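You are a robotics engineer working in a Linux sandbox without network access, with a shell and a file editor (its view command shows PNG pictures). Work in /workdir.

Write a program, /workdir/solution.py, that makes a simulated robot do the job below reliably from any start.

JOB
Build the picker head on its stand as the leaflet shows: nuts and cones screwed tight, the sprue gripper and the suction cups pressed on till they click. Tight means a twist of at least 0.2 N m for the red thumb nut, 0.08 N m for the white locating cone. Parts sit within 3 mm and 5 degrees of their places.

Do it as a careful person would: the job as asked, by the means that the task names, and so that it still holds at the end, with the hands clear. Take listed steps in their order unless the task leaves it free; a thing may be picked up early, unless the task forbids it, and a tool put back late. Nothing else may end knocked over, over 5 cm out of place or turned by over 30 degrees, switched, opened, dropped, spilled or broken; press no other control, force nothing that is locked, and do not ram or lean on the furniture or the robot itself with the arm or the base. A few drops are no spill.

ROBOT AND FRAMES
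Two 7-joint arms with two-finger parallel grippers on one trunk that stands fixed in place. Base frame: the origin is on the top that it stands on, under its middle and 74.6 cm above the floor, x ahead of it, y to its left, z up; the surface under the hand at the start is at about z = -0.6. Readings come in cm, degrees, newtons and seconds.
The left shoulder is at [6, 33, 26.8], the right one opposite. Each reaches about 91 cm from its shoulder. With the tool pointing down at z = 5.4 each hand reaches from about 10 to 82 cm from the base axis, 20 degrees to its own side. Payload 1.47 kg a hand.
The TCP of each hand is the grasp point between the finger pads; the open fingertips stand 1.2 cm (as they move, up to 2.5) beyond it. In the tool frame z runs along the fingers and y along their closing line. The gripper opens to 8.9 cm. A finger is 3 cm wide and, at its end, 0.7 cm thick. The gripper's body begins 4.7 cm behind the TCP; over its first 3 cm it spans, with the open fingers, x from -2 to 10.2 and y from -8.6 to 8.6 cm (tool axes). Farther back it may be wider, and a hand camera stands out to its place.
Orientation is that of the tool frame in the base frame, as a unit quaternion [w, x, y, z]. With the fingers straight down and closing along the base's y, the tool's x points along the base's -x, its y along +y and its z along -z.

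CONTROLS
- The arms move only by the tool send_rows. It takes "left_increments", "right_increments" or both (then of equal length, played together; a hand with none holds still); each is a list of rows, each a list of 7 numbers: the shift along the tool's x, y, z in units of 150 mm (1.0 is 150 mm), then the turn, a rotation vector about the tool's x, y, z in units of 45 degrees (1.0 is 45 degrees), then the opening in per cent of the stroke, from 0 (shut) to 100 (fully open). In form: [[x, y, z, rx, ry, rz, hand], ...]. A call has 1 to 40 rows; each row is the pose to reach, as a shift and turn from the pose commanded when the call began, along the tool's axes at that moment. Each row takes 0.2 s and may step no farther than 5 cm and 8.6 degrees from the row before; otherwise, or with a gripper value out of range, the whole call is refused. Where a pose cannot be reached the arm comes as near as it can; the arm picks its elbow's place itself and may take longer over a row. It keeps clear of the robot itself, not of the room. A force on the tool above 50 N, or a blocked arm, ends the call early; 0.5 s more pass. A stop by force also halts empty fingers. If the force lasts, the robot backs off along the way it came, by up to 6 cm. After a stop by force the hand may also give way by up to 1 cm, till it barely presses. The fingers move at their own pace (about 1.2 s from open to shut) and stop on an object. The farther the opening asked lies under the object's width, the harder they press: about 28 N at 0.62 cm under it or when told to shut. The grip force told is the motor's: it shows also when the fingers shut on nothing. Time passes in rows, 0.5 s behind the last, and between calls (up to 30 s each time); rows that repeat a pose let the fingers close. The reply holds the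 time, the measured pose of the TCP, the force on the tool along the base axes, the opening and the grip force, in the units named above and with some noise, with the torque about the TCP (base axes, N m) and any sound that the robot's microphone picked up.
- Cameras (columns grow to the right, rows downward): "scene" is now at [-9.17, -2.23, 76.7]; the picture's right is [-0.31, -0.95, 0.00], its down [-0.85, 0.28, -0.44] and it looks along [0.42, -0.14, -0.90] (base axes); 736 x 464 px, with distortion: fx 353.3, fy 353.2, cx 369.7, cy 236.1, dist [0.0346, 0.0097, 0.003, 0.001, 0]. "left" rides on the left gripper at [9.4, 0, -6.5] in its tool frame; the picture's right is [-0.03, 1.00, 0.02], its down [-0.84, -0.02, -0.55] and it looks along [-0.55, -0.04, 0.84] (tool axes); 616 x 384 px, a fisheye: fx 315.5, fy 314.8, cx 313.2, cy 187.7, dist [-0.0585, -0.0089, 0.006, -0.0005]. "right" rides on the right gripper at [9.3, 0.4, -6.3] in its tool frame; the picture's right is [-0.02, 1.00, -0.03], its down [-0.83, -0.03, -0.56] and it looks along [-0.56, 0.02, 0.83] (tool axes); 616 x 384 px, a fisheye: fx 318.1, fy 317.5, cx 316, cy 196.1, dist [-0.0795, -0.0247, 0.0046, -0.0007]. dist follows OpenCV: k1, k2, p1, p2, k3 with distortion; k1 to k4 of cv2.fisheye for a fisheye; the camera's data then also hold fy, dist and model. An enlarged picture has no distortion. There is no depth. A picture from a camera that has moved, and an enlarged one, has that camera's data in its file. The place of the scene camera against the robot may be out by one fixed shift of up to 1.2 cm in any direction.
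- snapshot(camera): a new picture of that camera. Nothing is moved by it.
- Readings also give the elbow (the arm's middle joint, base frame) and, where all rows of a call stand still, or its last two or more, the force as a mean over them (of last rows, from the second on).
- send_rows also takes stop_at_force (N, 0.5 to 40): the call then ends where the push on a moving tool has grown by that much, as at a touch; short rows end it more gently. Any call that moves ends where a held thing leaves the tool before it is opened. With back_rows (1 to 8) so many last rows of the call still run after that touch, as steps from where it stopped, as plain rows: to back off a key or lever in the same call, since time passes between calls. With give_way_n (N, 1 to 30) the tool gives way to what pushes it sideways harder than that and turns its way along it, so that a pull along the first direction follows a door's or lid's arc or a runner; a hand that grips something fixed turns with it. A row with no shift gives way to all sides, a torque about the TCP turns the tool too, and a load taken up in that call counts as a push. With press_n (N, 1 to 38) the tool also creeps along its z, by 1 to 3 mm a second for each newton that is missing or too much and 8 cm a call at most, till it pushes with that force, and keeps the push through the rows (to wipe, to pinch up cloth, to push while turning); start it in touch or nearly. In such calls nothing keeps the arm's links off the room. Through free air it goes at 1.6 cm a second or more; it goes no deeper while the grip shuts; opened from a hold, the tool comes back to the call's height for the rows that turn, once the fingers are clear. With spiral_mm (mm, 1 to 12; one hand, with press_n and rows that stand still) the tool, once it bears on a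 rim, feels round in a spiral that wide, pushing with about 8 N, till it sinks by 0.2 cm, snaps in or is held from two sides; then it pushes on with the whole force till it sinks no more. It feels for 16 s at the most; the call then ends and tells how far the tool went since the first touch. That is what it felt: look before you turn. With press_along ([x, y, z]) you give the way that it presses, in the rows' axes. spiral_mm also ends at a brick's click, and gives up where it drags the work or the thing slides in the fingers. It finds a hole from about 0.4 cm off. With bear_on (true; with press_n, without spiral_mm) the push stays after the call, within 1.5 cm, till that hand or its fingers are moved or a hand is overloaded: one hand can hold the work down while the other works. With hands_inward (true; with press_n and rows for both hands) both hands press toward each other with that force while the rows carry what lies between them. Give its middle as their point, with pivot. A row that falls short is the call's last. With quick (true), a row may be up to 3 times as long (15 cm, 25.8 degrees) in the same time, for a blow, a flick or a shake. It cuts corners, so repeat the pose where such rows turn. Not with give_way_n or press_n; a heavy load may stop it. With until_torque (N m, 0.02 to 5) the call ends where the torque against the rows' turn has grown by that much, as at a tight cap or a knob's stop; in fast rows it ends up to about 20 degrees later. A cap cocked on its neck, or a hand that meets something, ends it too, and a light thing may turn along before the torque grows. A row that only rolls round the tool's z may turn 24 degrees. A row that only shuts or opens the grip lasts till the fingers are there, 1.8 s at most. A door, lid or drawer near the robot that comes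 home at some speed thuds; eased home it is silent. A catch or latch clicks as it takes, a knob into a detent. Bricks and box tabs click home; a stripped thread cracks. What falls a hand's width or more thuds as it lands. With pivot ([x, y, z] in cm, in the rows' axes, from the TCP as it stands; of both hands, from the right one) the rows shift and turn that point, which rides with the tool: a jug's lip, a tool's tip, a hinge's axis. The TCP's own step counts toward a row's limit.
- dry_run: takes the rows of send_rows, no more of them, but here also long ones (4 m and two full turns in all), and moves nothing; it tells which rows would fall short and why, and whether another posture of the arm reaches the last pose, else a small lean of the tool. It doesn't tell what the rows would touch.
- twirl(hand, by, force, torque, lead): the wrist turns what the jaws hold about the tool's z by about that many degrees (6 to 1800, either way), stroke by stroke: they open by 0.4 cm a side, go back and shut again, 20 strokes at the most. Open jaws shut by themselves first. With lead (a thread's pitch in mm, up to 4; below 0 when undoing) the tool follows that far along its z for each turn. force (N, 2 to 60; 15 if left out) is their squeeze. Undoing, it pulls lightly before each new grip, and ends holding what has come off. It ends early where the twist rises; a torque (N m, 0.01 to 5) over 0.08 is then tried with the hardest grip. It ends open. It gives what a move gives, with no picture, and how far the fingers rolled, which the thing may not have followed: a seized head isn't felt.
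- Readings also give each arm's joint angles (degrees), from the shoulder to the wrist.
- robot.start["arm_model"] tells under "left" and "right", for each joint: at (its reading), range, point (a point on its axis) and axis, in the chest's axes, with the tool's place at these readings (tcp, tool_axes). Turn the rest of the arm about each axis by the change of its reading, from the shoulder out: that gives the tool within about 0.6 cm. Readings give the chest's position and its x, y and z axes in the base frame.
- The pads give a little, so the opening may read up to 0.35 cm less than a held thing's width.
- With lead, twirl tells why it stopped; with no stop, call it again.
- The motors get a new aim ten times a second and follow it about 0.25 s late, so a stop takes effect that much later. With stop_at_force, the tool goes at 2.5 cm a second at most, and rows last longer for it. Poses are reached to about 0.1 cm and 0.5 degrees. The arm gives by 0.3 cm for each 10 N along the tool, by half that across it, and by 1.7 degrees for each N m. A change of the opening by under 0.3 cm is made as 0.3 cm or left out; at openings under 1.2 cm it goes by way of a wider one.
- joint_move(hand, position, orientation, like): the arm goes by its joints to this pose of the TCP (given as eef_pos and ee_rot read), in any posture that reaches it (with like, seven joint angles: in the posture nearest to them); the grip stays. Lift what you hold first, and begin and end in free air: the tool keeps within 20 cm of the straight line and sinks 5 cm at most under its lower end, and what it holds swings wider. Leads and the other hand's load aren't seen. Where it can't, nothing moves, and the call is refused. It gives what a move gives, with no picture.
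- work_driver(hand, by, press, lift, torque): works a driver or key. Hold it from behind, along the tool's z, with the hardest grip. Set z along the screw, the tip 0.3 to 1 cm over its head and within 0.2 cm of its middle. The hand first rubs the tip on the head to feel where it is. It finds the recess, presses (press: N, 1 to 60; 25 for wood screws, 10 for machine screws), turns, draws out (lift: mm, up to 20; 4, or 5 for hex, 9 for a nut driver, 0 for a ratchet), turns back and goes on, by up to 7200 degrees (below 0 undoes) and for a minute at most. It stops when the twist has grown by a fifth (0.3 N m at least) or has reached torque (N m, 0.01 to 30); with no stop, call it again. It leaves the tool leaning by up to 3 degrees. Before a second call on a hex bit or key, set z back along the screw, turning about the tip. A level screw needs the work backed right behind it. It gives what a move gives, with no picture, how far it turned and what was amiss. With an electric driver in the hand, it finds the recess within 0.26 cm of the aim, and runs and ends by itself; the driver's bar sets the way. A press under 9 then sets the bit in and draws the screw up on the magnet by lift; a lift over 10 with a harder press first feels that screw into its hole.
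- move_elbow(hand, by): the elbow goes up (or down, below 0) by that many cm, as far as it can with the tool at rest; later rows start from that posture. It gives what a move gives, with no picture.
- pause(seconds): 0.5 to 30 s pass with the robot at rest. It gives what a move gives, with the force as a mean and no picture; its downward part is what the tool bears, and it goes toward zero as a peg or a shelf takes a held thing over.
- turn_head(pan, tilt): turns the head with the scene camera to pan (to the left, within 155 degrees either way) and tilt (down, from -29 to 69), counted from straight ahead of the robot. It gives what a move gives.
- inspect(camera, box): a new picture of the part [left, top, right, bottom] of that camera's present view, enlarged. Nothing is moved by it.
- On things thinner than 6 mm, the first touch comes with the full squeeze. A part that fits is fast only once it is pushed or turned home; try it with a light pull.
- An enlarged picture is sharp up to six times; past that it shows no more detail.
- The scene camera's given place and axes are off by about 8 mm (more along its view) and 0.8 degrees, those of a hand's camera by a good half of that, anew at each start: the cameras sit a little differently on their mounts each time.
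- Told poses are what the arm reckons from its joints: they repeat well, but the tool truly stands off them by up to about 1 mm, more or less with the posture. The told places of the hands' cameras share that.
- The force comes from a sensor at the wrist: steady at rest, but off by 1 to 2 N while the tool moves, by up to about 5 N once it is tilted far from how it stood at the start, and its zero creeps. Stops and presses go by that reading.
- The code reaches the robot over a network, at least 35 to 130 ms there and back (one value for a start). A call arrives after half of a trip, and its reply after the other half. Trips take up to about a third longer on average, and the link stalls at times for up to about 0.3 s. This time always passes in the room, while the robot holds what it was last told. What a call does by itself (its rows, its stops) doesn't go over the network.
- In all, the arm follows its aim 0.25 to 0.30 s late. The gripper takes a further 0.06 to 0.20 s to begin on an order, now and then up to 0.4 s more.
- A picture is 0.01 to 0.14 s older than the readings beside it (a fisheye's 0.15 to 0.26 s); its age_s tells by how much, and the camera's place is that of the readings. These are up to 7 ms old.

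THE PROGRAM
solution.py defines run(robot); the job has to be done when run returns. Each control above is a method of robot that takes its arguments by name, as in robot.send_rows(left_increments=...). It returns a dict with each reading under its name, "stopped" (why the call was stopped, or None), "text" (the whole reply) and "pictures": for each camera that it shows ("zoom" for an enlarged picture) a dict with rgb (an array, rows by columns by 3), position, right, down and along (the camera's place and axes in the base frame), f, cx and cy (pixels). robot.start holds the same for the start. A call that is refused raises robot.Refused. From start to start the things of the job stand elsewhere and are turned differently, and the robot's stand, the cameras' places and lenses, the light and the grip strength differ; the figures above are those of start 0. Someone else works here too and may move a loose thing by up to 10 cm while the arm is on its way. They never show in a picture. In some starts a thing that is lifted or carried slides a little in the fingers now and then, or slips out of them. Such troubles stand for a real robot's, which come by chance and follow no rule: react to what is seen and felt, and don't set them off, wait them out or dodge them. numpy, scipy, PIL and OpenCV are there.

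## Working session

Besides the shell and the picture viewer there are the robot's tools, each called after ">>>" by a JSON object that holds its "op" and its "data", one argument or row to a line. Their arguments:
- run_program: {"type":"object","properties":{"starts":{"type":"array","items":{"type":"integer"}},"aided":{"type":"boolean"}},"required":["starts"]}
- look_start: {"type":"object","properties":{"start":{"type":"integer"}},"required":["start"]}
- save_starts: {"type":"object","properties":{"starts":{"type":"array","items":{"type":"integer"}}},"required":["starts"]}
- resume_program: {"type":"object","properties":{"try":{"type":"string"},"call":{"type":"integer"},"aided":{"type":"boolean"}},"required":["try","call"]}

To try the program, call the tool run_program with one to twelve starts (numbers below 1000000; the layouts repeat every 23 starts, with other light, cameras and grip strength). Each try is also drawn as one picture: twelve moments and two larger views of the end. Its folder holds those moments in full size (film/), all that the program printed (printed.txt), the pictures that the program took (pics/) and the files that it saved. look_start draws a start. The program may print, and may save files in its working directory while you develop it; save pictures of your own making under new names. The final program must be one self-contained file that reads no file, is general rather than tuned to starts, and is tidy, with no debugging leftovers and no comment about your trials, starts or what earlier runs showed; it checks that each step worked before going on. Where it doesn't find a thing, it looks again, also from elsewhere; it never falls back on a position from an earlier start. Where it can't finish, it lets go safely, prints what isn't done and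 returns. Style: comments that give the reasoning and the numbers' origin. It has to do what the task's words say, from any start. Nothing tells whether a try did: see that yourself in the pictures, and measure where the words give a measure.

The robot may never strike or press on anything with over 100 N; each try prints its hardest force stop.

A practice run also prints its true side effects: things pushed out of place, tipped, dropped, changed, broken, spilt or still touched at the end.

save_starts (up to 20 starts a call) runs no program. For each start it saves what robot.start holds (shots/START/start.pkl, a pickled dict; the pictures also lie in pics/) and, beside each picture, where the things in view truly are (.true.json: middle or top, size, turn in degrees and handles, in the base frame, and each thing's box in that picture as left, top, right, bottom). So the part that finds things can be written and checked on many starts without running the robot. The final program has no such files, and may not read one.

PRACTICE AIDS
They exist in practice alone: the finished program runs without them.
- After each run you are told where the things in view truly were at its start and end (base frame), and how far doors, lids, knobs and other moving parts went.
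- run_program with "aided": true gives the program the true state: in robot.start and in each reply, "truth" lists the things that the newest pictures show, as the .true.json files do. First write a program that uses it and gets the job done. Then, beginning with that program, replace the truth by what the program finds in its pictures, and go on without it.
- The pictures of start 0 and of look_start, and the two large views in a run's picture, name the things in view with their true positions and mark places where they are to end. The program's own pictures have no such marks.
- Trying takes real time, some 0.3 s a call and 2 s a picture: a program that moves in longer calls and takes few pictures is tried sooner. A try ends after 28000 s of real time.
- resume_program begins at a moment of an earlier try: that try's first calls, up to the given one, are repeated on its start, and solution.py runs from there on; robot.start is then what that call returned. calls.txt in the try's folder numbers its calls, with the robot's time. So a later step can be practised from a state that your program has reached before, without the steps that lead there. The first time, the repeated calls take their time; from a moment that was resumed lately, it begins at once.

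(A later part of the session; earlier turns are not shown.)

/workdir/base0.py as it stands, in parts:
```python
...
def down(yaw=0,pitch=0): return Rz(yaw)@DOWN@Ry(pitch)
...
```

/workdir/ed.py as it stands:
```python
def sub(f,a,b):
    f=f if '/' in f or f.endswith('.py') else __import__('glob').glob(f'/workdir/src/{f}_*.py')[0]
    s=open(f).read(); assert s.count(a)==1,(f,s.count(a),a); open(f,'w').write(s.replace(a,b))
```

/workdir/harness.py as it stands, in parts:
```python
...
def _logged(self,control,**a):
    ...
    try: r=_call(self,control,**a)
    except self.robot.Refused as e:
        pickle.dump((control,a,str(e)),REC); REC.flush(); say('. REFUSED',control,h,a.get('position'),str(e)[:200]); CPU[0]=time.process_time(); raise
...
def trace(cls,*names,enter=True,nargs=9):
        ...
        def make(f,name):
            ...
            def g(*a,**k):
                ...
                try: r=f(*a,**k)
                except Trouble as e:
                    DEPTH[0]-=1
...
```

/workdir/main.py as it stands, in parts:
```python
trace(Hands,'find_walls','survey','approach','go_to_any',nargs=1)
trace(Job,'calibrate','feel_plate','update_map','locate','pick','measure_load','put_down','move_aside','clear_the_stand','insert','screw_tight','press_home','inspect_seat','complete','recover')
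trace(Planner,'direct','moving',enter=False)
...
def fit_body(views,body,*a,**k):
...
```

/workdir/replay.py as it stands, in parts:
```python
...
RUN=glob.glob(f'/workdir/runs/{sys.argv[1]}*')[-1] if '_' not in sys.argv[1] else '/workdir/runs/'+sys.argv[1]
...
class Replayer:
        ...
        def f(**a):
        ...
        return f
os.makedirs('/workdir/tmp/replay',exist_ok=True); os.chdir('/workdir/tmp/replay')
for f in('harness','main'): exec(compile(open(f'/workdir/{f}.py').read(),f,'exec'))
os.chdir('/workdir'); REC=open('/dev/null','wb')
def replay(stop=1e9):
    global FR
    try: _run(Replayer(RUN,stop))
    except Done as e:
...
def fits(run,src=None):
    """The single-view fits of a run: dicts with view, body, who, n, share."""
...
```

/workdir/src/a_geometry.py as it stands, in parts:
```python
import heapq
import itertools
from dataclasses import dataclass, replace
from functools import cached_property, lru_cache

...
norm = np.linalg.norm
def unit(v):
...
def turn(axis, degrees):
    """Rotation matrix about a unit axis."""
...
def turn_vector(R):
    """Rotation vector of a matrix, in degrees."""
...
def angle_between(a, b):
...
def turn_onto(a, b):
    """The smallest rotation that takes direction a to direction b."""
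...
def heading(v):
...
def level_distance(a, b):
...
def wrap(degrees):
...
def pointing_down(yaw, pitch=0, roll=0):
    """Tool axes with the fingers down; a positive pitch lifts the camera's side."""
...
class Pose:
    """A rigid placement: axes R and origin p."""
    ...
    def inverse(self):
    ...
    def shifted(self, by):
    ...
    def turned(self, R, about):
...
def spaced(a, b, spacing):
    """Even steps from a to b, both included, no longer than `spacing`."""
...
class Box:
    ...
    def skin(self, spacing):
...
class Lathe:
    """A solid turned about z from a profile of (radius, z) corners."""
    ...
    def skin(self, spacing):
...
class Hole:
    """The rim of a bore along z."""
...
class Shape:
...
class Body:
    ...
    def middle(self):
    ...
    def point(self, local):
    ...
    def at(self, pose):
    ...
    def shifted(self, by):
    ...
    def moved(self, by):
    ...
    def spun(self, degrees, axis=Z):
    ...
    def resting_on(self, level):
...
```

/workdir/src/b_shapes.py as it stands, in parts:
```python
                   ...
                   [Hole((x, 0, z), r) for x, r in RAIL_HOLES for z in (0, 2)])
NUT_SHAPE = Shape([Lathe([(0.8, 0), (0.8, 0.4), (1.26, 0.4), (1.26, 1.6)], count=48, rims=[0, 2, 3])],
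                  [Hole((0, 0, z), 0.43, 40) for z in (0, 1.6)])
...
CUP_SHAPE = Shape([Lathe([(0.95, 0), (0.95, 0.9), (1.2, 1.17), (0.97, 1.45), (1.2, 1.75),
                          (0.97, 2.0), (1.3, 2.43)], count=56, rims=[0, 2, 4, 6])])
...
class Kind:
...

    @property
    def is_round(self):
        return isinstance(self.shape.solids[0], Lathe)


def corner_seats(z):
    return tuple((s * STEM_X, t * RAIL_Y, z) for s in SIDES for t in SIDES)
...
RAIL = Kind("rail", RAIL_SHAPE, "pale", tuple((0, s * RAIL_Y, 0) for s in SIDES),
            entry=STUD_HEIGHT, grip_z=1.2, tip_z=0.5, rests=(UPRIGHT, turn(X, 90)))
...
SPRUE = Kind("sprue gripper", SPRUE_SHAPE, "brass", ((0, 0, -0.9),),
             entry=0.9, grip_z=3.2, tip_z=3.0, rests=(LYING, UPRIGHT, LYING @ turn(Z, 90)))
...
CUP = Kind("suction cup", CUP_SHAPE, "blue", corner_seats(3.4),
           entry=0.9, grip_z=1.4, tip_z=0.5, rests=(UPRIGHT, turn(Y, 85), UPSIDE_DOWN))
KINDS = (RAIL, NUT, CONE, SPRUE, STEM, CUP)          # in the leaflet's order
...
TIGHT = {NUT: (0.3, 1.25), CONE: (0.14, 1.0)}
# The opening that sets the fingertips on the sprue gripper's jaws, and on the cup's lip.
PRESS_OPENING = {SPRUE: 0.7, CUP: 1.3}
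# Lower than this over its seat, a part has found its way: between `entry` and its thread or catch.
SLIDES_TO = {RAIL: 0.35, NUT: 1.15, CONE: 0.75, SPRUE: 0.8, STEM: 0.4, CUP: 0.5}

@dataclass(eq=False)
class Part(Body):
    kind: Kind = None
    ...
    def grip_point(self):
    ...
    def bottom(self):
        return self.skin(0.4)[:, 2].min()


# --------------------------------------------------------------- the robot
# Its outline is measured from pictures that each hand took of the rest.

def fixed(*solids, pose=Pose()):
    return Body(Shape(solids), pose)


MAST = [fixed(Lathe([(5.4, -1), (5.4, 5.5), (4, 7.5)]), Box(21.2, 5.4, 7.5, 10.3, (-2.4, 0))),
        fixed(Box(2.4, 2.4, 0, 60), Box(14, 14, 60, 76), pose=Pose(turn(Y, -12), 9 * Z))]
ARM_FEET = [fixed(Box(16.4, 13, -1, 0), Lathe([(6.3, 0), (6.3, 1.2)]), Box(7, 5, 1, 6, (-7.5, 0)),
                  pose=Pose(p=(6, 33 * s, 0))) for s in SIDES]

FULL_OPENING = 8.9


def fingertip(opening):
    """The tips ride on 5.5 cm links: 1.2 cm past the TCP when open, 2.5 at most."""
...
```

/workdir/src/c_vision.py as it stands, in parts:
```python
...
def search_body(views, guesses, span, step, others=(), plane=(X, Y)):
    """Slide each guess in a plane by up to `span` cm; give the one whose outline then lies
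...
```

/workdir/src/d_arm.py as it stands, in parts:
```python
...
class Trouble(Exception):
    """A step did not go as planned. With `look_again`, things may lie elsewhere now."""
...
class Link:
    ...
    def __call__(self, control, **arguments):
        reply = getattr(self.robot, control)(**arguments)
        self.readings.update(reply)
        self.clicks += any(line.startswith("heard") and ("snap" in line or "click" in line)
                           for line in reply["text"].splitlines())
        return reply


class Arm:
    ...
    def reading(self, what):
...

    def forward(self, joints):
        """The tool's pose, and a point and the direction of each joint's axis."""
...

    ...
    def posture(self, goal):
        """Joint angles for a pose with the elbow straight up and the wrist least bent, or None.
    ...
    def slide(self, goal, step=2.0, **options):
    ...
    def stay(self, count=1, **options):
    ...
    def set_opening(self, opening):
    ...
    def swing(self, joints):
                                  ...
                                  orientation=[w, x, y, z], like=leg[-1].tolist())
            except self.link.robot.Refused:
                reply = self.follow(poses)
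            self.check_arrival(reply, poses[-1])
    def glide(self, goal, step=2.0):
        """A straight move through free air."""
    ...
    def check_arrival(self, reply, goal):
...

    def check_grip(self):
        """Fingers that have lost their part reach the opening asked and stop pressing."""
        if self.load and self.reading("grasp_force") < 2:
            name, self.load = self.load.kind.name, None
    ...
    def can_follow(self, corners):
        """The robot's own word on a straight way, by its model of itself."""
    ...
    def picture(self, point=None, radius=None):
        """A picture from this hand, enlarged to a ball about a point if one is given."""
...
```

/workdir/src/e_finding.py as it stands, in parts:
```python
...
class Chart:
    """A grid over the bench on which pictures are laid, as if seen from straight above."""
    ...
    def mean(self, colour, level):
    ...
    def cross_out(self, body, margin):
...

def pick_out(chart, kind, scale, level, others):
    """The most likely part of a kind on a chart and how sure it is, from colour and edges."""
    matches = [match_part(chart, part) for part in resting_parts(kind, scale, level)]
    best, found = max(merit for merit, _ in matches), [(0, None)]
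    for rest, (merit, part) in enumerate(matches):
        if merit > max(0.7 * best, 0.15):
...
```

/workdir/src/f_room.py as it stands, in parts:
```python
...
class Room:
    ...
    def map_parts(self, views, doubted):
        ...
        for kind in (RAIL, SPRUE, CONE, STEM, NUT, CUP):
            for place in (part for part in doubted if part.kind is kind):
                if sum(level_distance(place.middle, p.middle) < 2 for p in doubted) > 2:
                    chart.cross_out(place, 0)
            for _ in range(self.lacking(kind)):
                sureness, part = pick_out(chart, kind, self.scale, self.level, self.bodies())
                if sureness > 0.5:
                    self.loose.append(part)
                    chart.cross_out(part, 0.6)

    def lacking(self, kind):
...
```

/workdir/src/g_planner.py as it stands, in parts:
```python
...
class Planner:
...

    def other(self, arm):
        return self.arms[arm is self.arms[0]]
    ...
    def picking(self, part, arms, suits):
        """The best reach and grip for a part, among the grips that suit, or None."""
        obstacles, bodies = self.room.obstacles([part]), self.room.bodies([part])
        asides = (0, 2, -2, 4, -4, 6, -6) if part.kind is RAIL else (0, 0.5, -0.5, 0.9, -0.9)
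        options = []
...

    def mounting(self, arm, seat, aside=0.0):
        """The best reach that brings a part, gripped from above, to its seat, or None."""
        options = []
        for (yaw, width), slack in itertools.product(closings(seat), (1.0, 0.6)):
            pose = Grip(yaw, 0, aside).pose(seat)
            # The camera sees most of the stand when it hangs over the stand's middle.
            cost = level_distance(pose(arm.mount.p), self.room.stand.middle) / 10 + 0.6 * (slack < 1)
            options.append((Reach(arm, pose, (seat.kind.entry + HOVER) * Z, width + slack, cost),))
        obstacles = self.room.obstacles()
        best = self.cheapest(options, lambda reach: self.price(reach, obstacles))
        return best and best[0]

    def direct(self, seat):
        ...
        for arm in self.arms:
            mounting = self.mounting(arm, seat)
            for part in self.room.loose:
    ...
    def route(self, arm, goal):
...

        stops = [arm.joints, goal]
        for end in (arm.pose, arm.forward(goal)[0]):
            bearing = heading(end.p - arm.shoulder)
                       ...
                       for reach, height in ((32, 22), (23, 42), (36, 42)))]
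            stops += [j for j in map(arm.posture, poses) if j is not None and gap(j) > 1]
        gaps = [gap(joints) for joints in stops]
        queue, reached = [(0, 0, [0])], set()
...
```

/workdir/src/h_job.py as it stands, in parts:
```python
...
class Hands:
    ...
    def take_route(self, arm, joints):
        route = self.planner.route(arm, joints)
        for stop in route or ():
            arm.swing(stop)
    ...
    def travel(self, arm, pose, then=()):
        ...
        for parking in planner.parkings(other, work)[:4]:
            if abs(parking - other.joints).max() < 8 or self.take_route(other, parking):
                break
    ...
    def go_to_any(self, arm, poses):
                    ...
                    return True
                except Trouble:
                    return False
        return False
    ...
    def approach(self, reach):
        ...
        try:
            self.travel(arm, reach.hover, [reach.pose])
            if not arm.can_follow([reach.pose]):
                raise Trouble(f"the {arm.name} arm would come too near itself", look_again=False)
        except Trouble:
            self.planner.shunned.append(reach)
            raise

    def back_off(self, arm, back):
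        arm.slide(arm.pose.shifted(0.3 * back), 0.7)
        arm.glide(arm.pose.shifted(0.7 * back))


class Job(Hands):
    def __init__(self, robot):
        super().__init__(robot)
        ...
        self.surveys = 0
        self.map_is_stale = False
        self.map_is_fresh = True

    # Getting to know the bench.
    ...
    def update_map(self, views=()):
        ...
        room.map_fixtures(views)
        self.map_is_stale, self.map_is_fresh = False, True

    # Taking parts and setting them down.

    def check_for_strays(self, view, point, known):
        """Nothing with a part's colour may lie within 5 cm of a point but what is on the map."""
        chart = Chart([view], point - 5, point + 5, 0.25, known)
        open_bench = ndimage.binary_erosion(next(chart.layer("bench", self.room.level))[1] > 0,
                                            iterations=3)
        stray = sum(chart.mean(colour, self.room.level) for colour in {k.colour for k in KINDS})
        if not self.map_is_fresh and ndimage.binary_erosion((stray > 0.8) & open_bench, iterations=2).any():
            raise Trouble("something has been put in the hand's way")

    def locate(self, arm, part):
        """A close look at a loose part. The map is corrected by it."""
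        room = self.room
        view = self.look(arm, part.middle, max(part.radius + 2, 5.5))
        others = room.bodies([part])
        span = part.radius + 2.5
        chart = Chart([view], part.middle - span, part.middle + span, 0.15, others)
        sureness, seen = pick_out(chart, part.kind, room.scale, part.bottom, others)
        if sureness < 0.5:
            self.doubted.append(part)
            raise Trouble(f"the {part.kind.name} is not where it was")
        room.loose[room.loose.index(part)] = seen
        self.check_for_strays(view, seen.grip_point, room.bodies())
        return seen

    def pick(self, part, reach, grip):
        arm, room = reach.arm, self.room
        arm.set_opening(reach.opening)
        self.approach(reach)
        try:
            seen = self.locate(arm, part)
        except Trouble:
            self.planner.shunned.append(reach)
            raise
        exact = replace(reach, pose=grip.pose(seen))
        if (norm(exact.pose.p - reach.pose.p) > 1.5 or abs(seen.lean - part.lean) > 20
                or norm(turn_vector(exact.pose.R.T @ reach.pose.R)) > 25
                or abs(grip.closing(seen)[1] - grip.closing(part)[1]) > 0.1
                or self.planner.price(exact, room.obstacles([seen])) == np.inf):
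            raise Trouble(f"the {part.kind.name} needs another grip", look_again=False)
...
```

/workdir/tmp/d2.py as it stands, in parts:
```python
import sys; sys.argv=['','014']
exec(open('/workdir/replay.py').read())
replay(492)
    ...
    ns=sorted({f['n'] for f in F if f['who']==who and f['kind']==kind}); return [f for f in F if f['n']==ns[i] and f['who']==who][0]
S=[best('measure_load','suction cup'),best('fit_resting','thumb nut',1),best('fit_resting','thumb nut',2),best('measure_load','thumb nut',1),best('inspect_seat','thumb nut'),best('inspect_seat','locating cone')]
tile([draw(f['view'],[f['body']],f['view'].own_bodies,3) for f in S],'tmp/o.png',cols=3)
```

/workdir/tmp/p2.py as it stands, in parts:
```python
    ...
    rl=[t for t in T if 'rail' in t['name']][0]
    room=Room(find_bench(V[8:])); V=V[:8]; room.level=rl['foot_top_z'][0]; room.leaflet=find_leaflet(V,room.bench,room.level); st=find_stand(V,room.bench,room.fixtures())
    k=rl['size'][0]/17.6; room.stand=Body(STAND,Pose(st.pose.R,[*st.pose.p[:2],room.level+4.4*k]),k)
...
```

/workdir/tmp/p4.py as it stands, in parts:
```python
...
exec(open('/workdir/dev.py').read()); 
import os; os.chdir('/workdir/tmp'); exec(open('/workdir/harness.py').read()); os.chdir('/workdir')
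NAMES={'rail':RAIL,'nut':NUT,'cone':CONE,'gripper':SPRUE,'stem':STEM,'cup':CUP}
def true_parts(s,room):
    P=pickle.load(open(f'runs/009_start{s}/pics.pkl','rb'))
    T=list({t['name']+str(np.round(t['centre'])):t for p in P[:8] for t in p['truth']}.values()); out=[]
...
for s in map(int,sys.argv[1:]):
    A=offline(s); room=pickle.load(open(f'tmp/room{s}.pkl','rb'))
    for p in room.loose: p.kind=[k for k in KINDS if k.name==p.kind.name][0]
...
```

View /workdir/tmp/o.png

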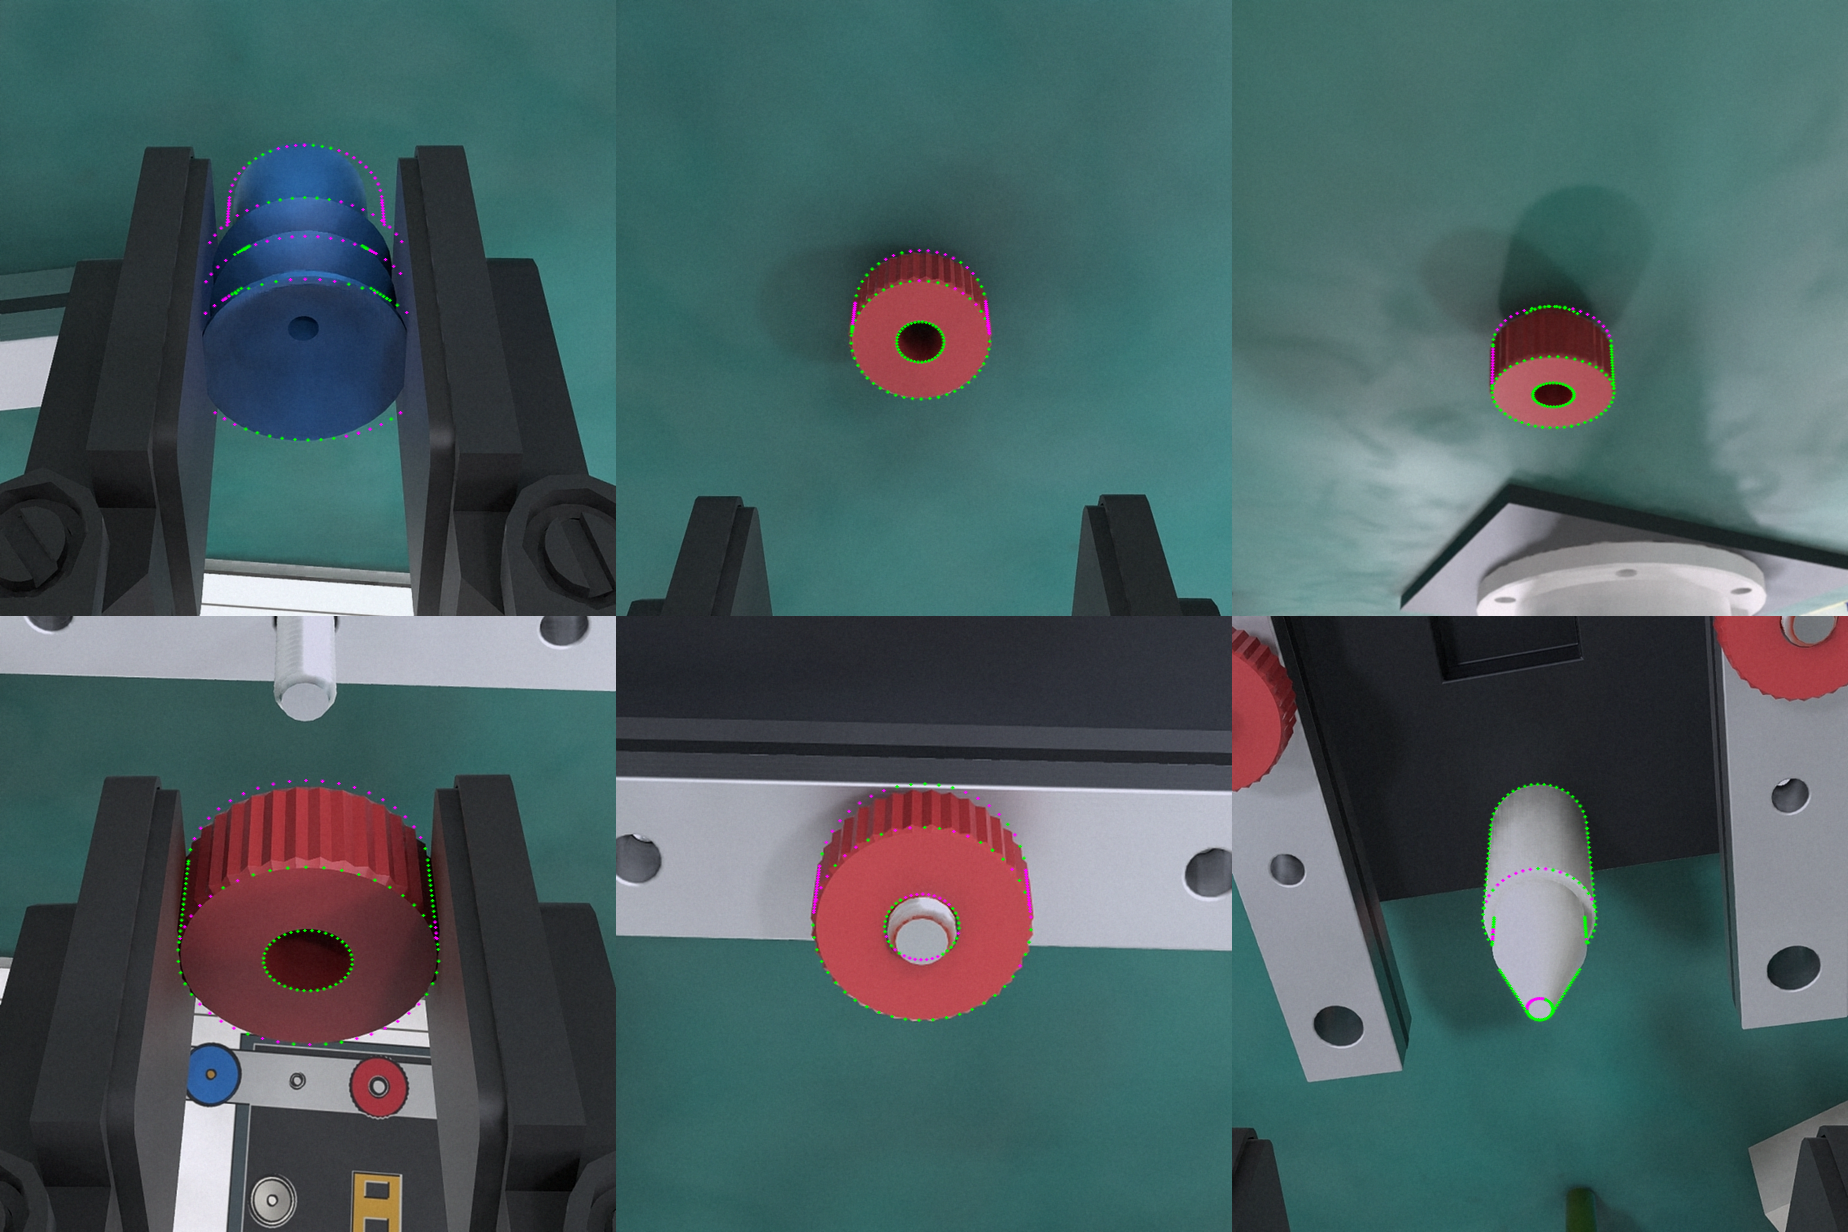

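```bash
cd /workdir && cat > tmp/d3.py <<'E'
import sys; sys.argv=['','014']
exec(open('/workdir/replay.py').read())
F=[f for f in fits(RUN) if f['kind']=='thumb nut' and f['share']>.55 and f['body'].lean<3]; F=list({f['n']:f for f in F[::-1]}.values())
for r,z0,h,rh in [(1.26,.4,1.6,.43),(1.26,.5,1.6,.43),(1.26,.6,1.6,.43),(1.25,.5,1.6,.43),(1.28,.5,1.6,.43),(1.3,.5,1.6,.43),(1.26,.5,1.6,.44)]:
    sh=Shape([Lathe([(0.8, 0), (0.8, z0), (r, z0), (r, h)], count=48, rims=[0, 2, 3])],[Hole((0, 0, z), rh, 40) for z in (0, h)])
    o=[fit_body([f['view']],replace(f['body'],shape=sh),[.2,.2,.1,.3,.3,.01]) for f in F]
    print(r,z0,h,rh,np.array([x[1] for x in o]),np.array([x[0].pose.p[2]-f['body'].pose.p[2] for x,f in zip(o,F)]))
for s in (0,2,4,5,6,9,10,11):
    c=pickle.load(open(f'tmp/room{s}.pkl','rb')).clutter; H=(c.field<0).sum(2); lab,n=ndimage.label(H>0)
    T={t['name']:t for p in pickle.load(open(f'runs/009_start{s}/pics.pkl','rb'))[:8] for t in p['truth']}
    print(s,[(np.round(np.argwhere(lab==i).mean(0)+c.corner[:2]).astype(int).tolist(),int((lab==i).sum()),int(H[lab==i].max())) for i in range(1,n+1)],'|',[(t['name'][-5:],t['centre'][:2],t['foot_top_z'][1]) for t in T.values() if t['name'][-5:] in('radio','ggles')])
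E
time python3 tmp/d3.py
```

```text
Traceback (most recent call last):
  File "/workdir/tmp/d3.py", line 6, in <module>
    o=[fit_body([f['view']],replace(f['body'],shape=sh),[.2,.2,.1,.3,.3,.01]) for f in F]
       ~~~~~~~~^^^^^^^^^^^^^^^^^^^^^^^^^^^^^^^^^^^^^^^^^^^^^^^^^^^^^^^^^^^^^^
  File "main", line 9, in fit_body
    c=pickle.load(open(f'tmp/room{s}.pkl','rb')).clutter; H=(c.field<0).sum(2); lab,n=ndimage.label(H>0)
    
NameError: name 'JOB' is not defined. Did you mean: 'Job'?

real	0m0.324s
user	0m0.497s
sys	0m0.028s
```

```bash
cd /workdir && python3 - <<'E'
from ed import sub
sub('/workdir/replay.py','''os.makedirs('/workdir/tmp/replay',exist_ok=True); os.chdir('/workdir/tmp/replay')
for f in('harness','main'): exec(compile(open(f'/workdir/{f}.py').read(),f,'exec'))
os.chdir('/workdir'); REC=open('/dev/null','wb')
def replay(stop=1e9):
    global FR
''','''def include(f):
    os.makedirs('/workdir/tmp/replay',exist_ok=True); os.chdir('/workdir/tmp/replay'); exec(compile(open(f'/workdir/{f}.py').read(),f'/workdir/{f}.py','exec'),globals()); os.chdir('/workdir')
include('harness'); REC=open('/dev/null','wb')
def record(*a): pass
def replay(stop=1e9):
    global FR
    include('main')
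''')
E
time python3 tmp/d3.py
```

```text
1.26 0.4 1.6 0.43 [0.57 0.83 0.59 0.62 0.92 0.77 0.62 0.86 0.67 0.87 0.65] [-0.02 -0.01 -0.02 -0.02  0.01  0.    0.03 -0.03 -0.02  0.04 -0.02]
1.26 0.5 1.6 0.43 [0.62 0.96 0.66 0.7  0.96 0.79 0.57 0.93 0.73 0.94 0.73] [-0.01 -0.01 -0.   -0.    0.01  0.    0.02 -0.02 -0.01  0.04 -0.02]
1.26 0.6 1.6 0.43 [0.71 0.79 0.73 0.71 0.85 0.76 0.64 0.69 0.63 0.89 0.55] [-0.01  0.    0.02  0.02  0.01  0.02  0.03  0.01  0.01  0.04 -0.01]
1.25 0.5 1.6 0.43 [0.73 0.89 0.65 0.71 0.92 0.74 0.74 0.94 0.71 0.89 0.72] [-0.03  0.03  0.01  0.01  0.01  0.01  0.01  0.01  0.01  0.03  0.  ]
1.28 0.5 1.6 0.43 [0.67 0.85 0.76 0.73 0.96 0.74 0.74 0.72 0.7  0.88 0.6 ] [ 0.05 -0.02  0.01  0.01  0.    0.    0.02  0.03  0.01 -0.   -0.01]
1.3 0.5 1.6 0.43 [0.65 0.62 0.68 0.7  0.88 0.73 0.68 0.72 0.66 0.71 0.62] [-0.03 -0.04  0.    0.    0.   -0.03 -0.02 -0.02 -0.   -0.02  0.01]
1.26 0.5 1.6 0.44 [0.59 0.88 0.67 0.71 0.96 0.75 0.61 0.94 0.73 0.95 0.73] [-0.01 -0.02 -0.01 -0.01  0.01  0.01  0.02 -0.04 -0.01  0.03 -0.03]
0 [([61, 22], 55, 26), ([66, -71], 81, 25)] | [('ggles', [59.8, 25.6], 6.6)]
2 [([81, 12], 314, 30)] | [('radio', [30.0, -42.2], 18.6)]
4 [([50, 31], 59, 30), ([59, -61], 25, 29)] | [('ggles', [54.6, 30.0], 7.8)]
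5 [([52, 32], 24, 30), ([59, 29], 17, 29)] | [('ggles', [56.9, 33.8], 7.0)]
6 [([51, 47], 50, 30), ([62, -50], 63, 30)] | [('ggles', [53.8, 48.7], 7.5)]
9 [([56, 21], 49, 30), ([67, -62], 30, 23)] | []
10 [([50, 32], 41, 27), ([62, -49], 65, 30)] | [('ggles', [52.6, 35.1], 7.1)]
11 [([61, 22], 47, 28), ([68, -56], 32, 25)] | [('ggles', [62.5, 26.6], 7.2)]
real	0m1.569s
user	0m1.605s
sys	0m0.151s
```

```bash
cd /workdir && python3 - <<'E'
from ed import sub
sub('a','import itertools\n','import itertools\nimport re\n')
sub('a','''@dataclass(eq=False)
class Body:''','''class Flattened(Shape):
    """A soft shape, pressed together along its y."""

    def __init__(self, shape, ratio):
        super().__init__(shape.solids)
        self.ratio = np.array([1, ratio, 1])

    def distance(self, points, within=3.0):
        return super().distance(points / self.ratio, within)

    def edges(self, eye):
        points, tangents = super().edges(eye / self.ratio)
        return points * self.ratio, unit(tangents * self.ratio)


@dataclass(eq=False)
class Body:''')
sub('b','Lathe([(0.8, 0), (0.8, 0.4), (1.26, 0.4), (1.26, 1.6)]','Lathe([(0.8, 0), (0.8, 0.52), (1.26, 0.52), (1.26, 1.6)]')
sub('b','''# The opening that sets the fingertips on the sprue gripper's jaws, and on the cup's lip.
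PRESS_OPENING = {SPRUE: 0.7, CUP: 1.3}
''','''CLICKING = (SPRUE, CUP)
''')
sub('d','''        reply = getattr(self.robot, control)(**arguments)
''','''        try:
            reply = getattr(self.robot, control)(**arguments)
        except self.robot.Refused as refusal:
            raise Trouble(f"the robot refused: {refusal}", look_again=False) from refusal
''')
sub('d','            except self.link.robot.Refused:\n','            except Trouble:\n')
sub('/workdir/harness.py','except self.robot.Refused as e:','except Trouble as e:')
sub('e','''def pick_out(chart, kind, scale, level, others):
    """The most likely part of a kind on a chart and how sure it is, from colour and edges."""
    matches = [match_part(chart, part) for part in resting_parts(kind, scale, level)]
    best, found = max(merit for merit, _ in matches), [(0, None)]
''','''def pick_out(chart, kind, scale, level, others):
    """How sure the most likely part of a kind on a chart is, by colour and edges, and that part."""
    matches = [match_part(chart, part) for part in resting_parts(kind, scale, level)]
    best, found = max(merit for merit, _ in matches), [(0, None)]
''')
sub('f','''            for place in (part for part in doubted if part.kind is kind):
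                if sum(level_distance(place.middle, p.middle) < 2 for p in doubted) > 2:
                    chart.cross_out(place, 0)
            for _ in range(self.lacking(kind)):
                sureness, part = pick_out(chart, kind, self.scale, self.level, self.bodies())
                if sureness > 0.5:
                    self.loose.append(part)
                    chart.cross_out(part, 0.6)
''','''            found, wanted, free = [], self.lacking(kind), chart.free.copy()
            # Glare or a bystander may have a part's colour, so the unsure ones get rivals.
            while sum(sureness > 0.9 for sureness, _ in found) < wanted > len(found) - 3:
                sureness, part = pick_out(chart, kind, self.scale, self.level, self.bodies())
                if not part:
                    break
                doubts = sum(level_distance(part.middle, place) < 2 for place in doubted)
                found.append((sureness - 0.2 * doubts, part))
                chart.cross_out(part, 0.6)
            chart.free = free
            for sureness, part in heapq.nlargest(wanted, found, key=lambda pair: pair[0]):
                if sureness > 0.5:
                    self.loose.append(part)
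                    chart.cross_out(part, 0.6)
''')
sub('g','''        obstacles, bodies = self.room.obstacles([part]), self.room.bodies([part])
''','''        obstacles = self.room.obstacles([part])
        # The shapes have no holes: what a part overlaps already is what it stands in or on.
        bodies = [body for body in self.room.bodies([part])
                  if body.distance(part.skin(0.6), 0.1).min() > -0.2]
''')
sub('g','''    def mounting(self, arm, seat, aside=0.0):
        """The best reach that brings a part, gripped from above, to its seat, or None."""
        options = []
        for (yaw, width), slack in itertools.product(closings(seat), (1.0, 0.6)):
            pose = Grip(yaw, 0, aside).pose(seat)
            # The camera sees most of the stand when it hangs over the stand's middle.
            cost = level_distance(pose(arm.mount.p), self.room.stand.middle) / 10 + 0.6 * (slack < 1)
            options.append((Reach(arm, pose, (seat.kind.entry + HOVER) * Z, width + slack, cost),))
        obstacles = self.room.obstacles()
        best = self.cheapest(options, lambda reach: self.price(reach, obstacles))
        return best and best[0]
''','''    def mounting(self, arms, seat):
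        """The best reach from above to a seat, such that what the hand holds fits there, or None."""
        options = []
        for arm, (yaw, width), slack in itertools.product(arms, closings(seat), (1.0, 0.6)):
            pose = Grip(yaw, 0, arm.load.grip_point[0] if arm.load else 0).pose(seat)
            crosswise = arm.load and abs(arm.load.moved(pose).pose.R[:, 0] @ seat.pose.R[:, 0]) < 0.7
            if seat.kind.is_round or not crosswise:
                # The camera sees most of the stand when it hangs over the stand's middle.
                cost = (level_distance(pose(arm.mount.p), self.room.stand.middle) / 10
                        + 0.6 * (slack < 1) + 2 * (level_distance(arm.pose.p, pose.p) > 10))
                options.append((Reach(arm, pose, (seat.kind.entry + HOVER) * Z, width + slack, cost),))
        obstacles = self.room.obstacles()
        best = self.cheapest(options, lambda reach: self.price(reach, obstacles))
        return best and best[0]

    def can_twirl(self, reach):
        """A twirl may roll the hand all the way round; it minds the robot, but not the room."""
        obstacles = self.room.obstacles([*MAST, *ARM_FEET])
        return all(self.room.gap(self.hand(reach.pose @ Pose(turn(Z, roll)), reach.opening)[1],
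                                 obstacles) > 0 for roll in range(0, 360, 10))
''')
sub('g','mounting = self.mounting(arm, seat)','mounting = self.mounting([arm], seat)')
sub('g','''        stops = [arm.joints, goal]
''','''        # A twirl leaves the elbow swung out; the shoulder alone lifts the hand from any posture.
        between_ends = [arm.joints - lift * arm.senses * (np.arange(7) == 1) for lift in (12, 25)]
''')
sub('g','''            stops += [j for j in map(arm.posture, poses) if j is not None and gap(j) > 1]
''','''            between_ends += map(arm.posture, poses)
        stops = [arm.joints, goal, *(j for j in between_ends if j is not None and gap(j) > 1)]
''')
s=open('src/h_job.py').read()
i=s.index('    # Taking parts and setting them down.')
s=s[:i].replace('''        self.map_is_fresh = True
''','').replace('self.map_is_stale, self.map_is_fresh = False, True','self.map_is_stale = False')
s+='''    # Taking parts and setting them down.

    def locate(self, arm, part):
        """A close look at a loose part, which may also lie otherwise than the map has it."""
        room = self.room
        view = self.look(arm, part.middle, max(part.radius + 2, 5.5))
        others, span = room.bodies([part]), part.radius + 2.5
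        chart = Chart([view], part.middle - span, part.middle + span, 0.15, others)
        by_colour = pick_out(chart, part.kind, room.scale, part.bottom, others)[1]
        seen, share = max((fit_resting([view], guess, 1.0, others)
                           for guess in (part, by_colour) if guess), key=lambda fit: fit[1])
        if share < 0.4:
            self.doubted.append(part.middle)
            raise Trouble(f"the {part.kind.name} is not where it was")
        room.loose[room.loose.index(part)] = seen
        return seen

    def pick(self, part, reach, grip):
        arm, room, name = reach.arm, self.room, part.kind.name
        arm.set_opening(reach.opening)
        with self.planner.trying(reach):
            self.approach(reach)
            seen = self.locate(arm, part)
            exact, width = replace(reach, pose=grip.pose(seen)), grip.closing(seen)[1]
            if (norm(exact.pose.p - reach.pose.p) > 1.5 or abs(seen.lean - part.lean) > 20
                    or norm(turn_vector(exact.pose.R.T @ reach.pose.R)) > 25
                    or angle_between(seen.pose.axis, part.pose.axis) > 90
                    or abs(width - grip.closing(part)[1]) > 0.1
                    or self.planner.price(exact, room.obstacles([seen])) == np.inf):
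                raise Trouble(f"the {name} needs another grip", look_again=False)
            arm.glide(exact.hover)
            if arm.slide(exact.pose, 0.5, stop_at_force=4)["stopped"]:
                if norm(arm.pose.p - exact.pose.p) > 0.3:
                    self.back_off(arm, exact.hover.p - arm.pose.p)
                    raise Trouble(f"the fingers met something on the way to the {name}")
                arm.slide(arm.pose.shifted(0.12 * Z))
            arm.set_opening(width - SQUEEZE)
            arm.stay(2)
            if not arm.is_gripping or arm.width > width + 0.4:
                arm.set_opening(reach.opening)
                self.back_off(arm, reach.back)
                raise Trouble(f"the fingers did not get the {name}")
        # The closing fingers have pushed it to their middle.
        held = seen.moved(arm.pose.inverse())
        arm.load = held.shifted(-held.grip_point[1] * Y)
        room.loose.remove(seen)
        self.back_off(arm, reach.back)

    def measure_load(self, arm):
        """See how the part lies in the fingers. It can only have slid along the pads and swung
        about their closing line; that is believed where it explains the picture clearly better."""
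        tool = arm.pose
        part = arm.load.moved(tool)
        view = self.look(arm, part.middle, 1.15 * part.radius + 0.9)
        arm.check_grip()
        if part.kind is CUP:
            across = unit(np.cross(tool.R[:, 1], part.pose.axis))
            axes = np.c_[across, np.cross(part.pose.axis, across), part.pose.axis]
            part = replace(part, pose=Pose(axes, part.pose.p), shape=Flattened(
                CUP_SHAPE, arm.width / (2 * part.scale * CUP_SHAPE.half[1])))
        steady, share = fit_body([view], part, [0.1, 0.05, 0.04, 0.5, 1, 0.5], axes=tool.R, reach=0.15)
        guesses = [part.at(part.pose.turned(turn(tool.R[:, 1], swing), part.grip_point))
                   for swing in spaced(-24, 24, 8 / part.radius)]
        slid = search_body([view], guesses, 0.9, 0.08, plane=tool.R.T[::2])
        slid, slid_share = fit_body([view], slid, [0.4, 0.05, 0.4, 0.5, 6, 0.5], axes=tool.R)
        seen = slid if slid_share > share + 0.12 else steady
        arm.load = arm.load.at(tool.inverse() @ seen.pose)

    def put_down(self, arm, lean):
        """Set the held part on a roomy spot, with this lean or, with None, as it was taken."""
        room, name = self.room, arm.load.kind.name

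        def pitch():
            if lean is None:
                return np.degrees(np.arcsin(arm.pose.R[2, 0]))
            return self.planner.righting_pitch(arm.load, lean)

        best = self.planner.putting(arm, arm.load, pitch(), arm.opening + SQUEEZE, arm.pose.p)
        if not best:
            raise Trouble(f"there is no place for the {name}", look_again=False)
        reach, fall = best
        spot = reach.pose(arm.load.middle)
        with self.planner.trying(reach):
            self.approach(reach)
            self.measure_load(arm)
            R = pointing_down(heading(reach.pose.R[:, 1]) - 90, np.clip(pitch(), -39, 69))
            part = arm.load.moved(Pose(R))
            pose = Pose(R, [*(spot - part.middle)[:2], room.level + fall - part.bottom])
            arm.glide(pose.shifted(reach.back))
            if not arm.slide(pose.shifted(0.8 * Z), 0.5, stop_at_force=4)["stopped"]:
                arm.slide(pose.shifted(-0.4 * Z * (not fall)), 0.12, stop_at_force=3)
            arm.check_grip()
            if arm.pose.p[2] > pose.p[2] + 1.2:
                self.back_off(arm, reach.back)
                raise Trouble(f"something lies where the {name} was to go")
        part, arm.load = arm.load.moved(arm.pose), None
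        room.loose.append(part.settled(room.level))
        arm.set_opening(reach.opening)
        self.back_off(arm, reach.back)

    def move_aside(self, part):
        """Take a part to a roomy spot and, if it lies, stand it up. Tells whether it could."""
        plan = self.planner.moving(part)
        if plan:
            reach, grip, lean = plan
            self.pick(part, reach, grip)
            self.put_down(reach.arm, lean)
        return bool(plan)

    def clear_the_stand(self):
        """The rails will overhang the plate: parts that they would shut in are moved first."""
        for part in list(self.room.loose):
            if level_distance(part.middle, self.room.stand.middle) < 17 and part.kind is not RAIL:
                later = copy.copy(self.room)
                later.built = [later.seat(kind, place) for kind in KINDS[:KINDS.index(part.kind) + 1]
                               for place in kind.seats]
                best = Planner(later, self.arms).picking(part, self.arms, lambda grip: True)
                if not best or best[0].cost > 4:
                    self.move_aside(part)

    # Mounting.

    def go_over(self, seat, arms):
        """Bring the best of these hands over a seat; gives its reach."""
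        reach = self.planner.mounting(arms, seat)
        if not reach:
            raise Trouble(f"the {seat.kind.name}'s seat is out of reach")
        with self.planner.trying(reach):
            self.approach(reach)
        return reach

    def seat_as_seen(self, view, seat, others=()):
        """A seat by the stand in this very picture, which cancels the arm's error of pose."""
        room = self.room
        stand, share = fit_body([view], room.stand, [0.12, 0.12, 0.08, 0.05, 0.05, 0.2],
                                [*room.built, *others])
        return seat.moved(stand.pose @ room.stand.pose.inverse()) if share > 0.3 else seat

    def insert(self, arm, seat):
        """Bring the held part onto its seat, as far as it goes without force, and let go."""
        room, kind = self.room, seat.kind
        reach, entry = self.go_over(seat, [arm]), room.scale * kind.entry
        arm.glide(reach.pose.shifted((entry + 2.5) * Z), 1.5)
        self.measure_load(arm)
        if angle_between(arm.load.pose.axis, -Z) > 10:
            raise Trouble(f"the {kind.name} has swung in the fingers", look_again=False)
        held = arm.load.moved(arm.pose)
        target = self.seat_as_seen(self.view(arm.picture(room.stand.middle, 10), arm.camera), seat, [held])
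        R = turn_onto(held.pose.axis, Z)
        if not kind.is_round:
            R = turn(Z, wrap(2 * (heading(target.pose.R[:, 0]) - heading(R @ held.pose.R[:, 0]))) / 2) @ R
        home = arm.pose.turned(R, held.pose.p).shifted(target.pose.p - held.pose.p)
        for _ in range(2):       # the second move takes up what the first fell short
            arm.slide(home.shifted((entry + 0.4) * Z), 0.5, stop_at_force=4)
        with self.planner.trying(reach):
            for spiral in (0, 2, 4):
                if spiral:
                    arm.stay(2, press_n=6, spiral_mm=spiral)
                else:
                    arm.slide(home.shifted(-0.1 * Z), 0.2, stop_at_force=4)
                arm.check_grip()
                if arm.pose.p[2] - home.p[2] < room.scale * SLIDES_TO[kind]:
                    break
            else:
                self.rise(reach)
                raise Trouble(f"the {kind.name} does not go onto its seat", look_again=False)
        arm.load = None
        arm.set_opening(reach.opening)
        self.rise(reach)

    def screw_tight(self, reach, part):
        """Twirl a nut or a cone that stands on its thread. Tells whether the twist was reached."""
        arm, (torque, lead) = reach.arm, TIGHT[part.kind]
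        if not self.planner.can_twirl(reach):
            raise Trouble(f"there is no room to turn the {part.kind.name}")
        arm.set_opening(reach.opening)
        pose = Grip(heading(reach.pose.R[:, 1]) - 90).pose(part).shifted(0.1 * Z)
        for _ in range(2):
            arm.check_arrival(arm.slide(pose, 0.5, stop_at_force=5), pose)
        for _ in range(6):       # a call ends after a minute; the nut takes five turns
            stopped = self.link("twirl", hand=arm.name, by=1800, force=15, torque=torque,
                                lead=lead)["stopped"] or ""
            if stopped:
                break
        arm.set_opening(reach.opening)
        self.rise(reach)
        slipped_at = re.search(r"about ([\\d.]+) N m", stopped)
        return float(slipped_at[1]) > 0.8 * torque if slipped_at else "rose to the torque" in stopped

    def press_home(self, reach, part):
        """Press on a part's top with the shut fingers, harder each time, until it clicks.
        In a grip it would slide from about 22 N on."""
        arm, clicks = reach.arm, self.link.clicks
        arm.set_opening(0)
        pose = Pose(reach.pose.R, part.point(2 * part.shape.half[2] * Z) + fingertip(0) * Z)
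        if not arm.slide(pose.shifted(0.7 * Z), 0.5, stop_at_force=4)["stopped"]:
            arm.slide(pose.shifted(-0.4 * Z), 0.2, stop_at_force=4)
        for force in (14, 26, 38):
            if self.link.clicks == clicks and arm.pose.p[2] > pose.p[2] - 1.2:
                arm.stay(7, press_n=force)
        self.rise(reach)

    def inspect_seat(self, arm, seat):
        """The part as it stands on a seat and its height over it; None twice if there is none."""
        room = self.room
        arm.set_opening(6)
        view = self.look(arm, (room.stand.middle + seat.middle) / 2, 10)
        seat = self.seat_as_seen(view, seat, [seat])
        if seat.kind is not RAIL:
            view = self.view(arm.picture(seat.middle + Z, seat.radius + 1.5), arm.camera)
        others = room.fixtures()
        guesses = [seat.shifted(up * Z) for up in spaced(0, seat.kind.entry, 0.15)]
        part = search_body([view], guesses, 0.05, 0.05, others)
        part, share = fit_body([view], part, [0.03, 0.03, 0.3, 0.7, 0.7, 0.5], others, reach=0.12)
        if share < 0.35:
            return None, None
        return part, part.pose.p[2] - seat.pose.p[2]

    def make_ready(self, kind):
        """No part of this kind can go straight to its seat: move one, or what hems it in."""
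        wanted = [part for part in self.room.loose if part.kind is kind]
        in_the_way = [part for part in self.room.loose if part.kind is not kind and any(
            other.distance(part.skin(1.0), 9).min() < 6 for other in wanted)]
        if not any(self.move_aside(part) for part in wanted + in_the_way):
            raise Trouble(f"no {kind.name} can be taken")

    def recover(self, trouble):
        """Get both hands empty and clear of the work."""
        self.map_is_stale |= trouble.look_again
        for arm in self.arms:
            for _ in range(3):
                try:
                    if arm.pose.p[2] < self.room.level + 16:
                        arm.slide(arm.pose.shifted(5 * Z), 1)
                    if arm.load:
                        self.put_down(arm, 0 if arm.load.moved(arm.pose).lean < 45 else None)
                    break
                except Trouble as more:
                    self.map_is_stale |= more.look_again

    def fill(self, seat):
        """Put a part on a seat and fasten it. Each round does the one thing that is next by what
        has been seen, so that the work goes on from wherever a mishap has left it."""
        kind, clicks = seat.kind, self.link.clicks
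        visited = tight = False
        for _ in range(20):
            try:
                if not visited:
                    if self.map_is_stale:
                        self.update_map()
                    if not self.room.built:
                        self.clear_the_stand()
                    plan = self.planner.direct(seat)
                    if not plan:
                        self.make_ready(kind)
                        continue
                    self.pick(*plan)
                    visited, clicks = True, self.link.clicks
                    self.insert(plan[1].arm, seat)
                reach = self.go_over(seat, self.arms)
                part, height = self.inspect_seat(reach.arm, seat)
                fast = tight if kind in TIGHT else self.link.clicks > clicks or kind not in CLICKING
                if not part:
                    visited = False
                    self.map_is_stale |= self.room.lacking(kind) > 0
                elif fast and height < 0.28:
                    return
                elif height < self.room.scale * SLIDES_TO[kind] + 0.25 and kind in TIGHT:
                    tight = self.screw_tight(reach, part)
                elif height < self.room.scale * SLIDES_TO[kind] + 0.25 and kind in CLICKING:
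                    self.press_home(reach, part)
                else:            # it has caught on its way down, and is taken up anew
                    self.room.loose.append(part)
                    visited = False
            except Trouble as trouble:
                print(f"Trying again: {trouble}.")
                self.recover(trouble)
        raise Trouble(f"no {kind.name} could be mounted")

    def build(self):
        self.prepare()
        for kind in KINDS:
            for place in kind.seats:
                seat = self.room.seat(kind, place)
                self.fill(seat)
                self.room.built.append(seat)

    def withdraw(self):
        for arm in self.arms:
            if arm.pose.p[2] < 25:
                self.go_to_any(arm, [arm.pose.shifted(up * Z) for up in (12, 6)])


def run(robot):
    job = Job(robot)
    try:
        job.build()
        print("The picker head is built.")
    except Trouble as trouble:
        print(f"Not finished: {trouble}.")
    job.withdraw()
'''
open('src/h_job.py','w').write(s)
sub('h','''        try:
            self.travel(arm, reach.hover, [reach.pose])
            if not arm.can_follow([reach.pose]):
                raise Trouble(f"the {arm.name} arm would come too near itself", look_again=False)
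        except Trouble:
            self.planner.shunned.append(reach)
            raise
''','''        self.travel(arm, reach.hover, [reach.pose])
        if not arm.can_follow([reach.pose]):
            raise Trouble(f"the {arm.name} arm would come too near itself", look_again=False)
''')
sub('h','''        arm.glide(arm.pose.shifted(0.7 * back))
''','''        arm.glide(arm.pose.shifted(0.7 * back))

    def rise(self, reach):
        self.back_off(reach.arm, (reach.hover.p[2] - reach.arm.pose.p[2]) * Z)
''')
sub('h','''        route = self.planner.route(arm, joints)
        for stop in route or ():''','''        if abs(joints - arm.joints).max() < 8 and norm(arm.forward(joints)[0].p - arm.pose.p) < 0.3:
            return True
        route = self.planner.route(arm, joints)
        for stop in route or ():''')
sub('h','if abs(parking - other.joints).max() < 8 or self.take_route(other, parking):','if self.take_route(other, parking):')
sub('g','''    def other(self, arm):''','''    @contextmanager
    def trying(self, reach):
        """A reach that ends in trouble costs more from then on, so that another gets its turn."""
        try:
            yield
        except Trouble:
            self.shunned.append(reach)
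            raise

    def other(self, arm):''')
sub('a','import heapq\n','import copy\nimport heapq\n')
sub('a','from dataclasses','from contextlib import contextmanager\nfrom dataclasses')
sub('b','FULL_OPENING = 8.9\n','FULL_OPENING = 8.9\nSQUEEZE = 0.62               # so far under a thing\'s width, the fingers press with 28 N\n')
sub('b','''        return self.skin(0.4)[:, 2].min()

''','''        return self.skin(0.4)[:, 2].min()

    def settled(self, level):
        """As it comes to rest on a level top, by the least tipping."""
        up = max((self.pose.R @ rest[2] for rest in self.rests), key=lambda up: up[2])
        return self.at(self.pose.turned(turn_onto(up, Z), self.middle)).resting_on(level)

    @property
    def rests(self):
        """Its kind's ways to lie, with the turns about its axis that leave it looking the same."""
        spins = [180 - heading(self.pose.R[2])] if self.kind.is_round else [0, 180]
        return [rest @ turn(Z, spin) for rest in self.kind.rests for spin in spins]

''')
sub('d','''    def check_grip(self):
        """Fingers that have lost their part reach the opening asked and stop pressing."""
        if self.load and self.reading("grasp_force") < 2:''','''    def check_grip(self):
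        if self.load and not self.is_gripping:''')
sub('d','''    def forward(self, joints):''','''    @property
    def is_gripping(self):
        """Empty fingers reach the opening asked and stop pressing; even a soft cup takes 5 N."""
        return self.reading("grasp_force") > 2

    def forward(self, joints):''')
sub('/workdir/main.py',"'inspect_seat','complete','recover')","'inspect_seat','make_ready','recover')")
sub('/workdir/main.py',"MAXT=4","MAXT=6")
E
python3 - <<'E'
exec(open('/workdir/dev.py').read())
for k in KINDS:
  for p in resting_parts(k,1,0):
    q=p.spun(77).spun(130,p.spun(77).pose.axis) if k.is_round else p.spun(77).spun(180,p.spun(77).pose.axis)
    s=q.spun(4,unit(np.array([1,.3,0]))).settled(0); print(k.name,round(p.lean),round(s.lean,1),round(s.middle[2]-p.middle[2],2),end=' | ')
E
python3 tmp/p2.py 4 6; ./build.sh harness.py main.py
```

```text
rail 0 0.0 -0.0 | rail 90 90.0 0.0 | thumb nut 0 0.0 -0.0 | thumb nut 90 90.0 -0.01 | thumb nut 180 180.0 -0.0 | locating cone 90 90.0 -0.0 | locating cone 0 0.0 -0.0 | sprue gripper 90 90.0 -0.0 | sprue gripper 0 0.0 -0.0 | sprue gripper 90 90.0 0.0 | cup stem 0 0.0 -0.0 | cup stem 86 86.0 -0.0 | suction cup 0 0.0 -0.0 | suction cup 85 85.0 -0.0 | suction cup 180 180.0 -0.0 | 4 lack [0, 0, 0, 0, 0, 0] True 20.2 1.7 leaf [-1.  -0.5] -2.3
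   rail 0.4/0 rail 0.4/0 pper 0.5/90 cone 0.3/90 cone 0.9/90 stem 0.5/0 stem 0.6/0 stem 0.3/0 stem 0.1/0  nut 0.3/0  nut 0.5/0  cup 0.6/0  cup 0.4/0  cup 0.5/0  cup 0.5/0
6 lack [0, 0, 0, 0, 0, 0] True 24.0 1.6 leaf [ 0.2 -0.1] -0.3
   rail 0.7/0 rail 0.6/0 pper 0.8/90 cone 0.7/90 cone 44.6/90 stem 0.6/0 stem 1.0/0 stem 0.8/0 stem 0.5/0  nut 0.8/0  nut 0.7/0  cup 0.8/0  cup 0.3/0  cup 0.5/0  cup 0.7/0
2223 solution.py
```

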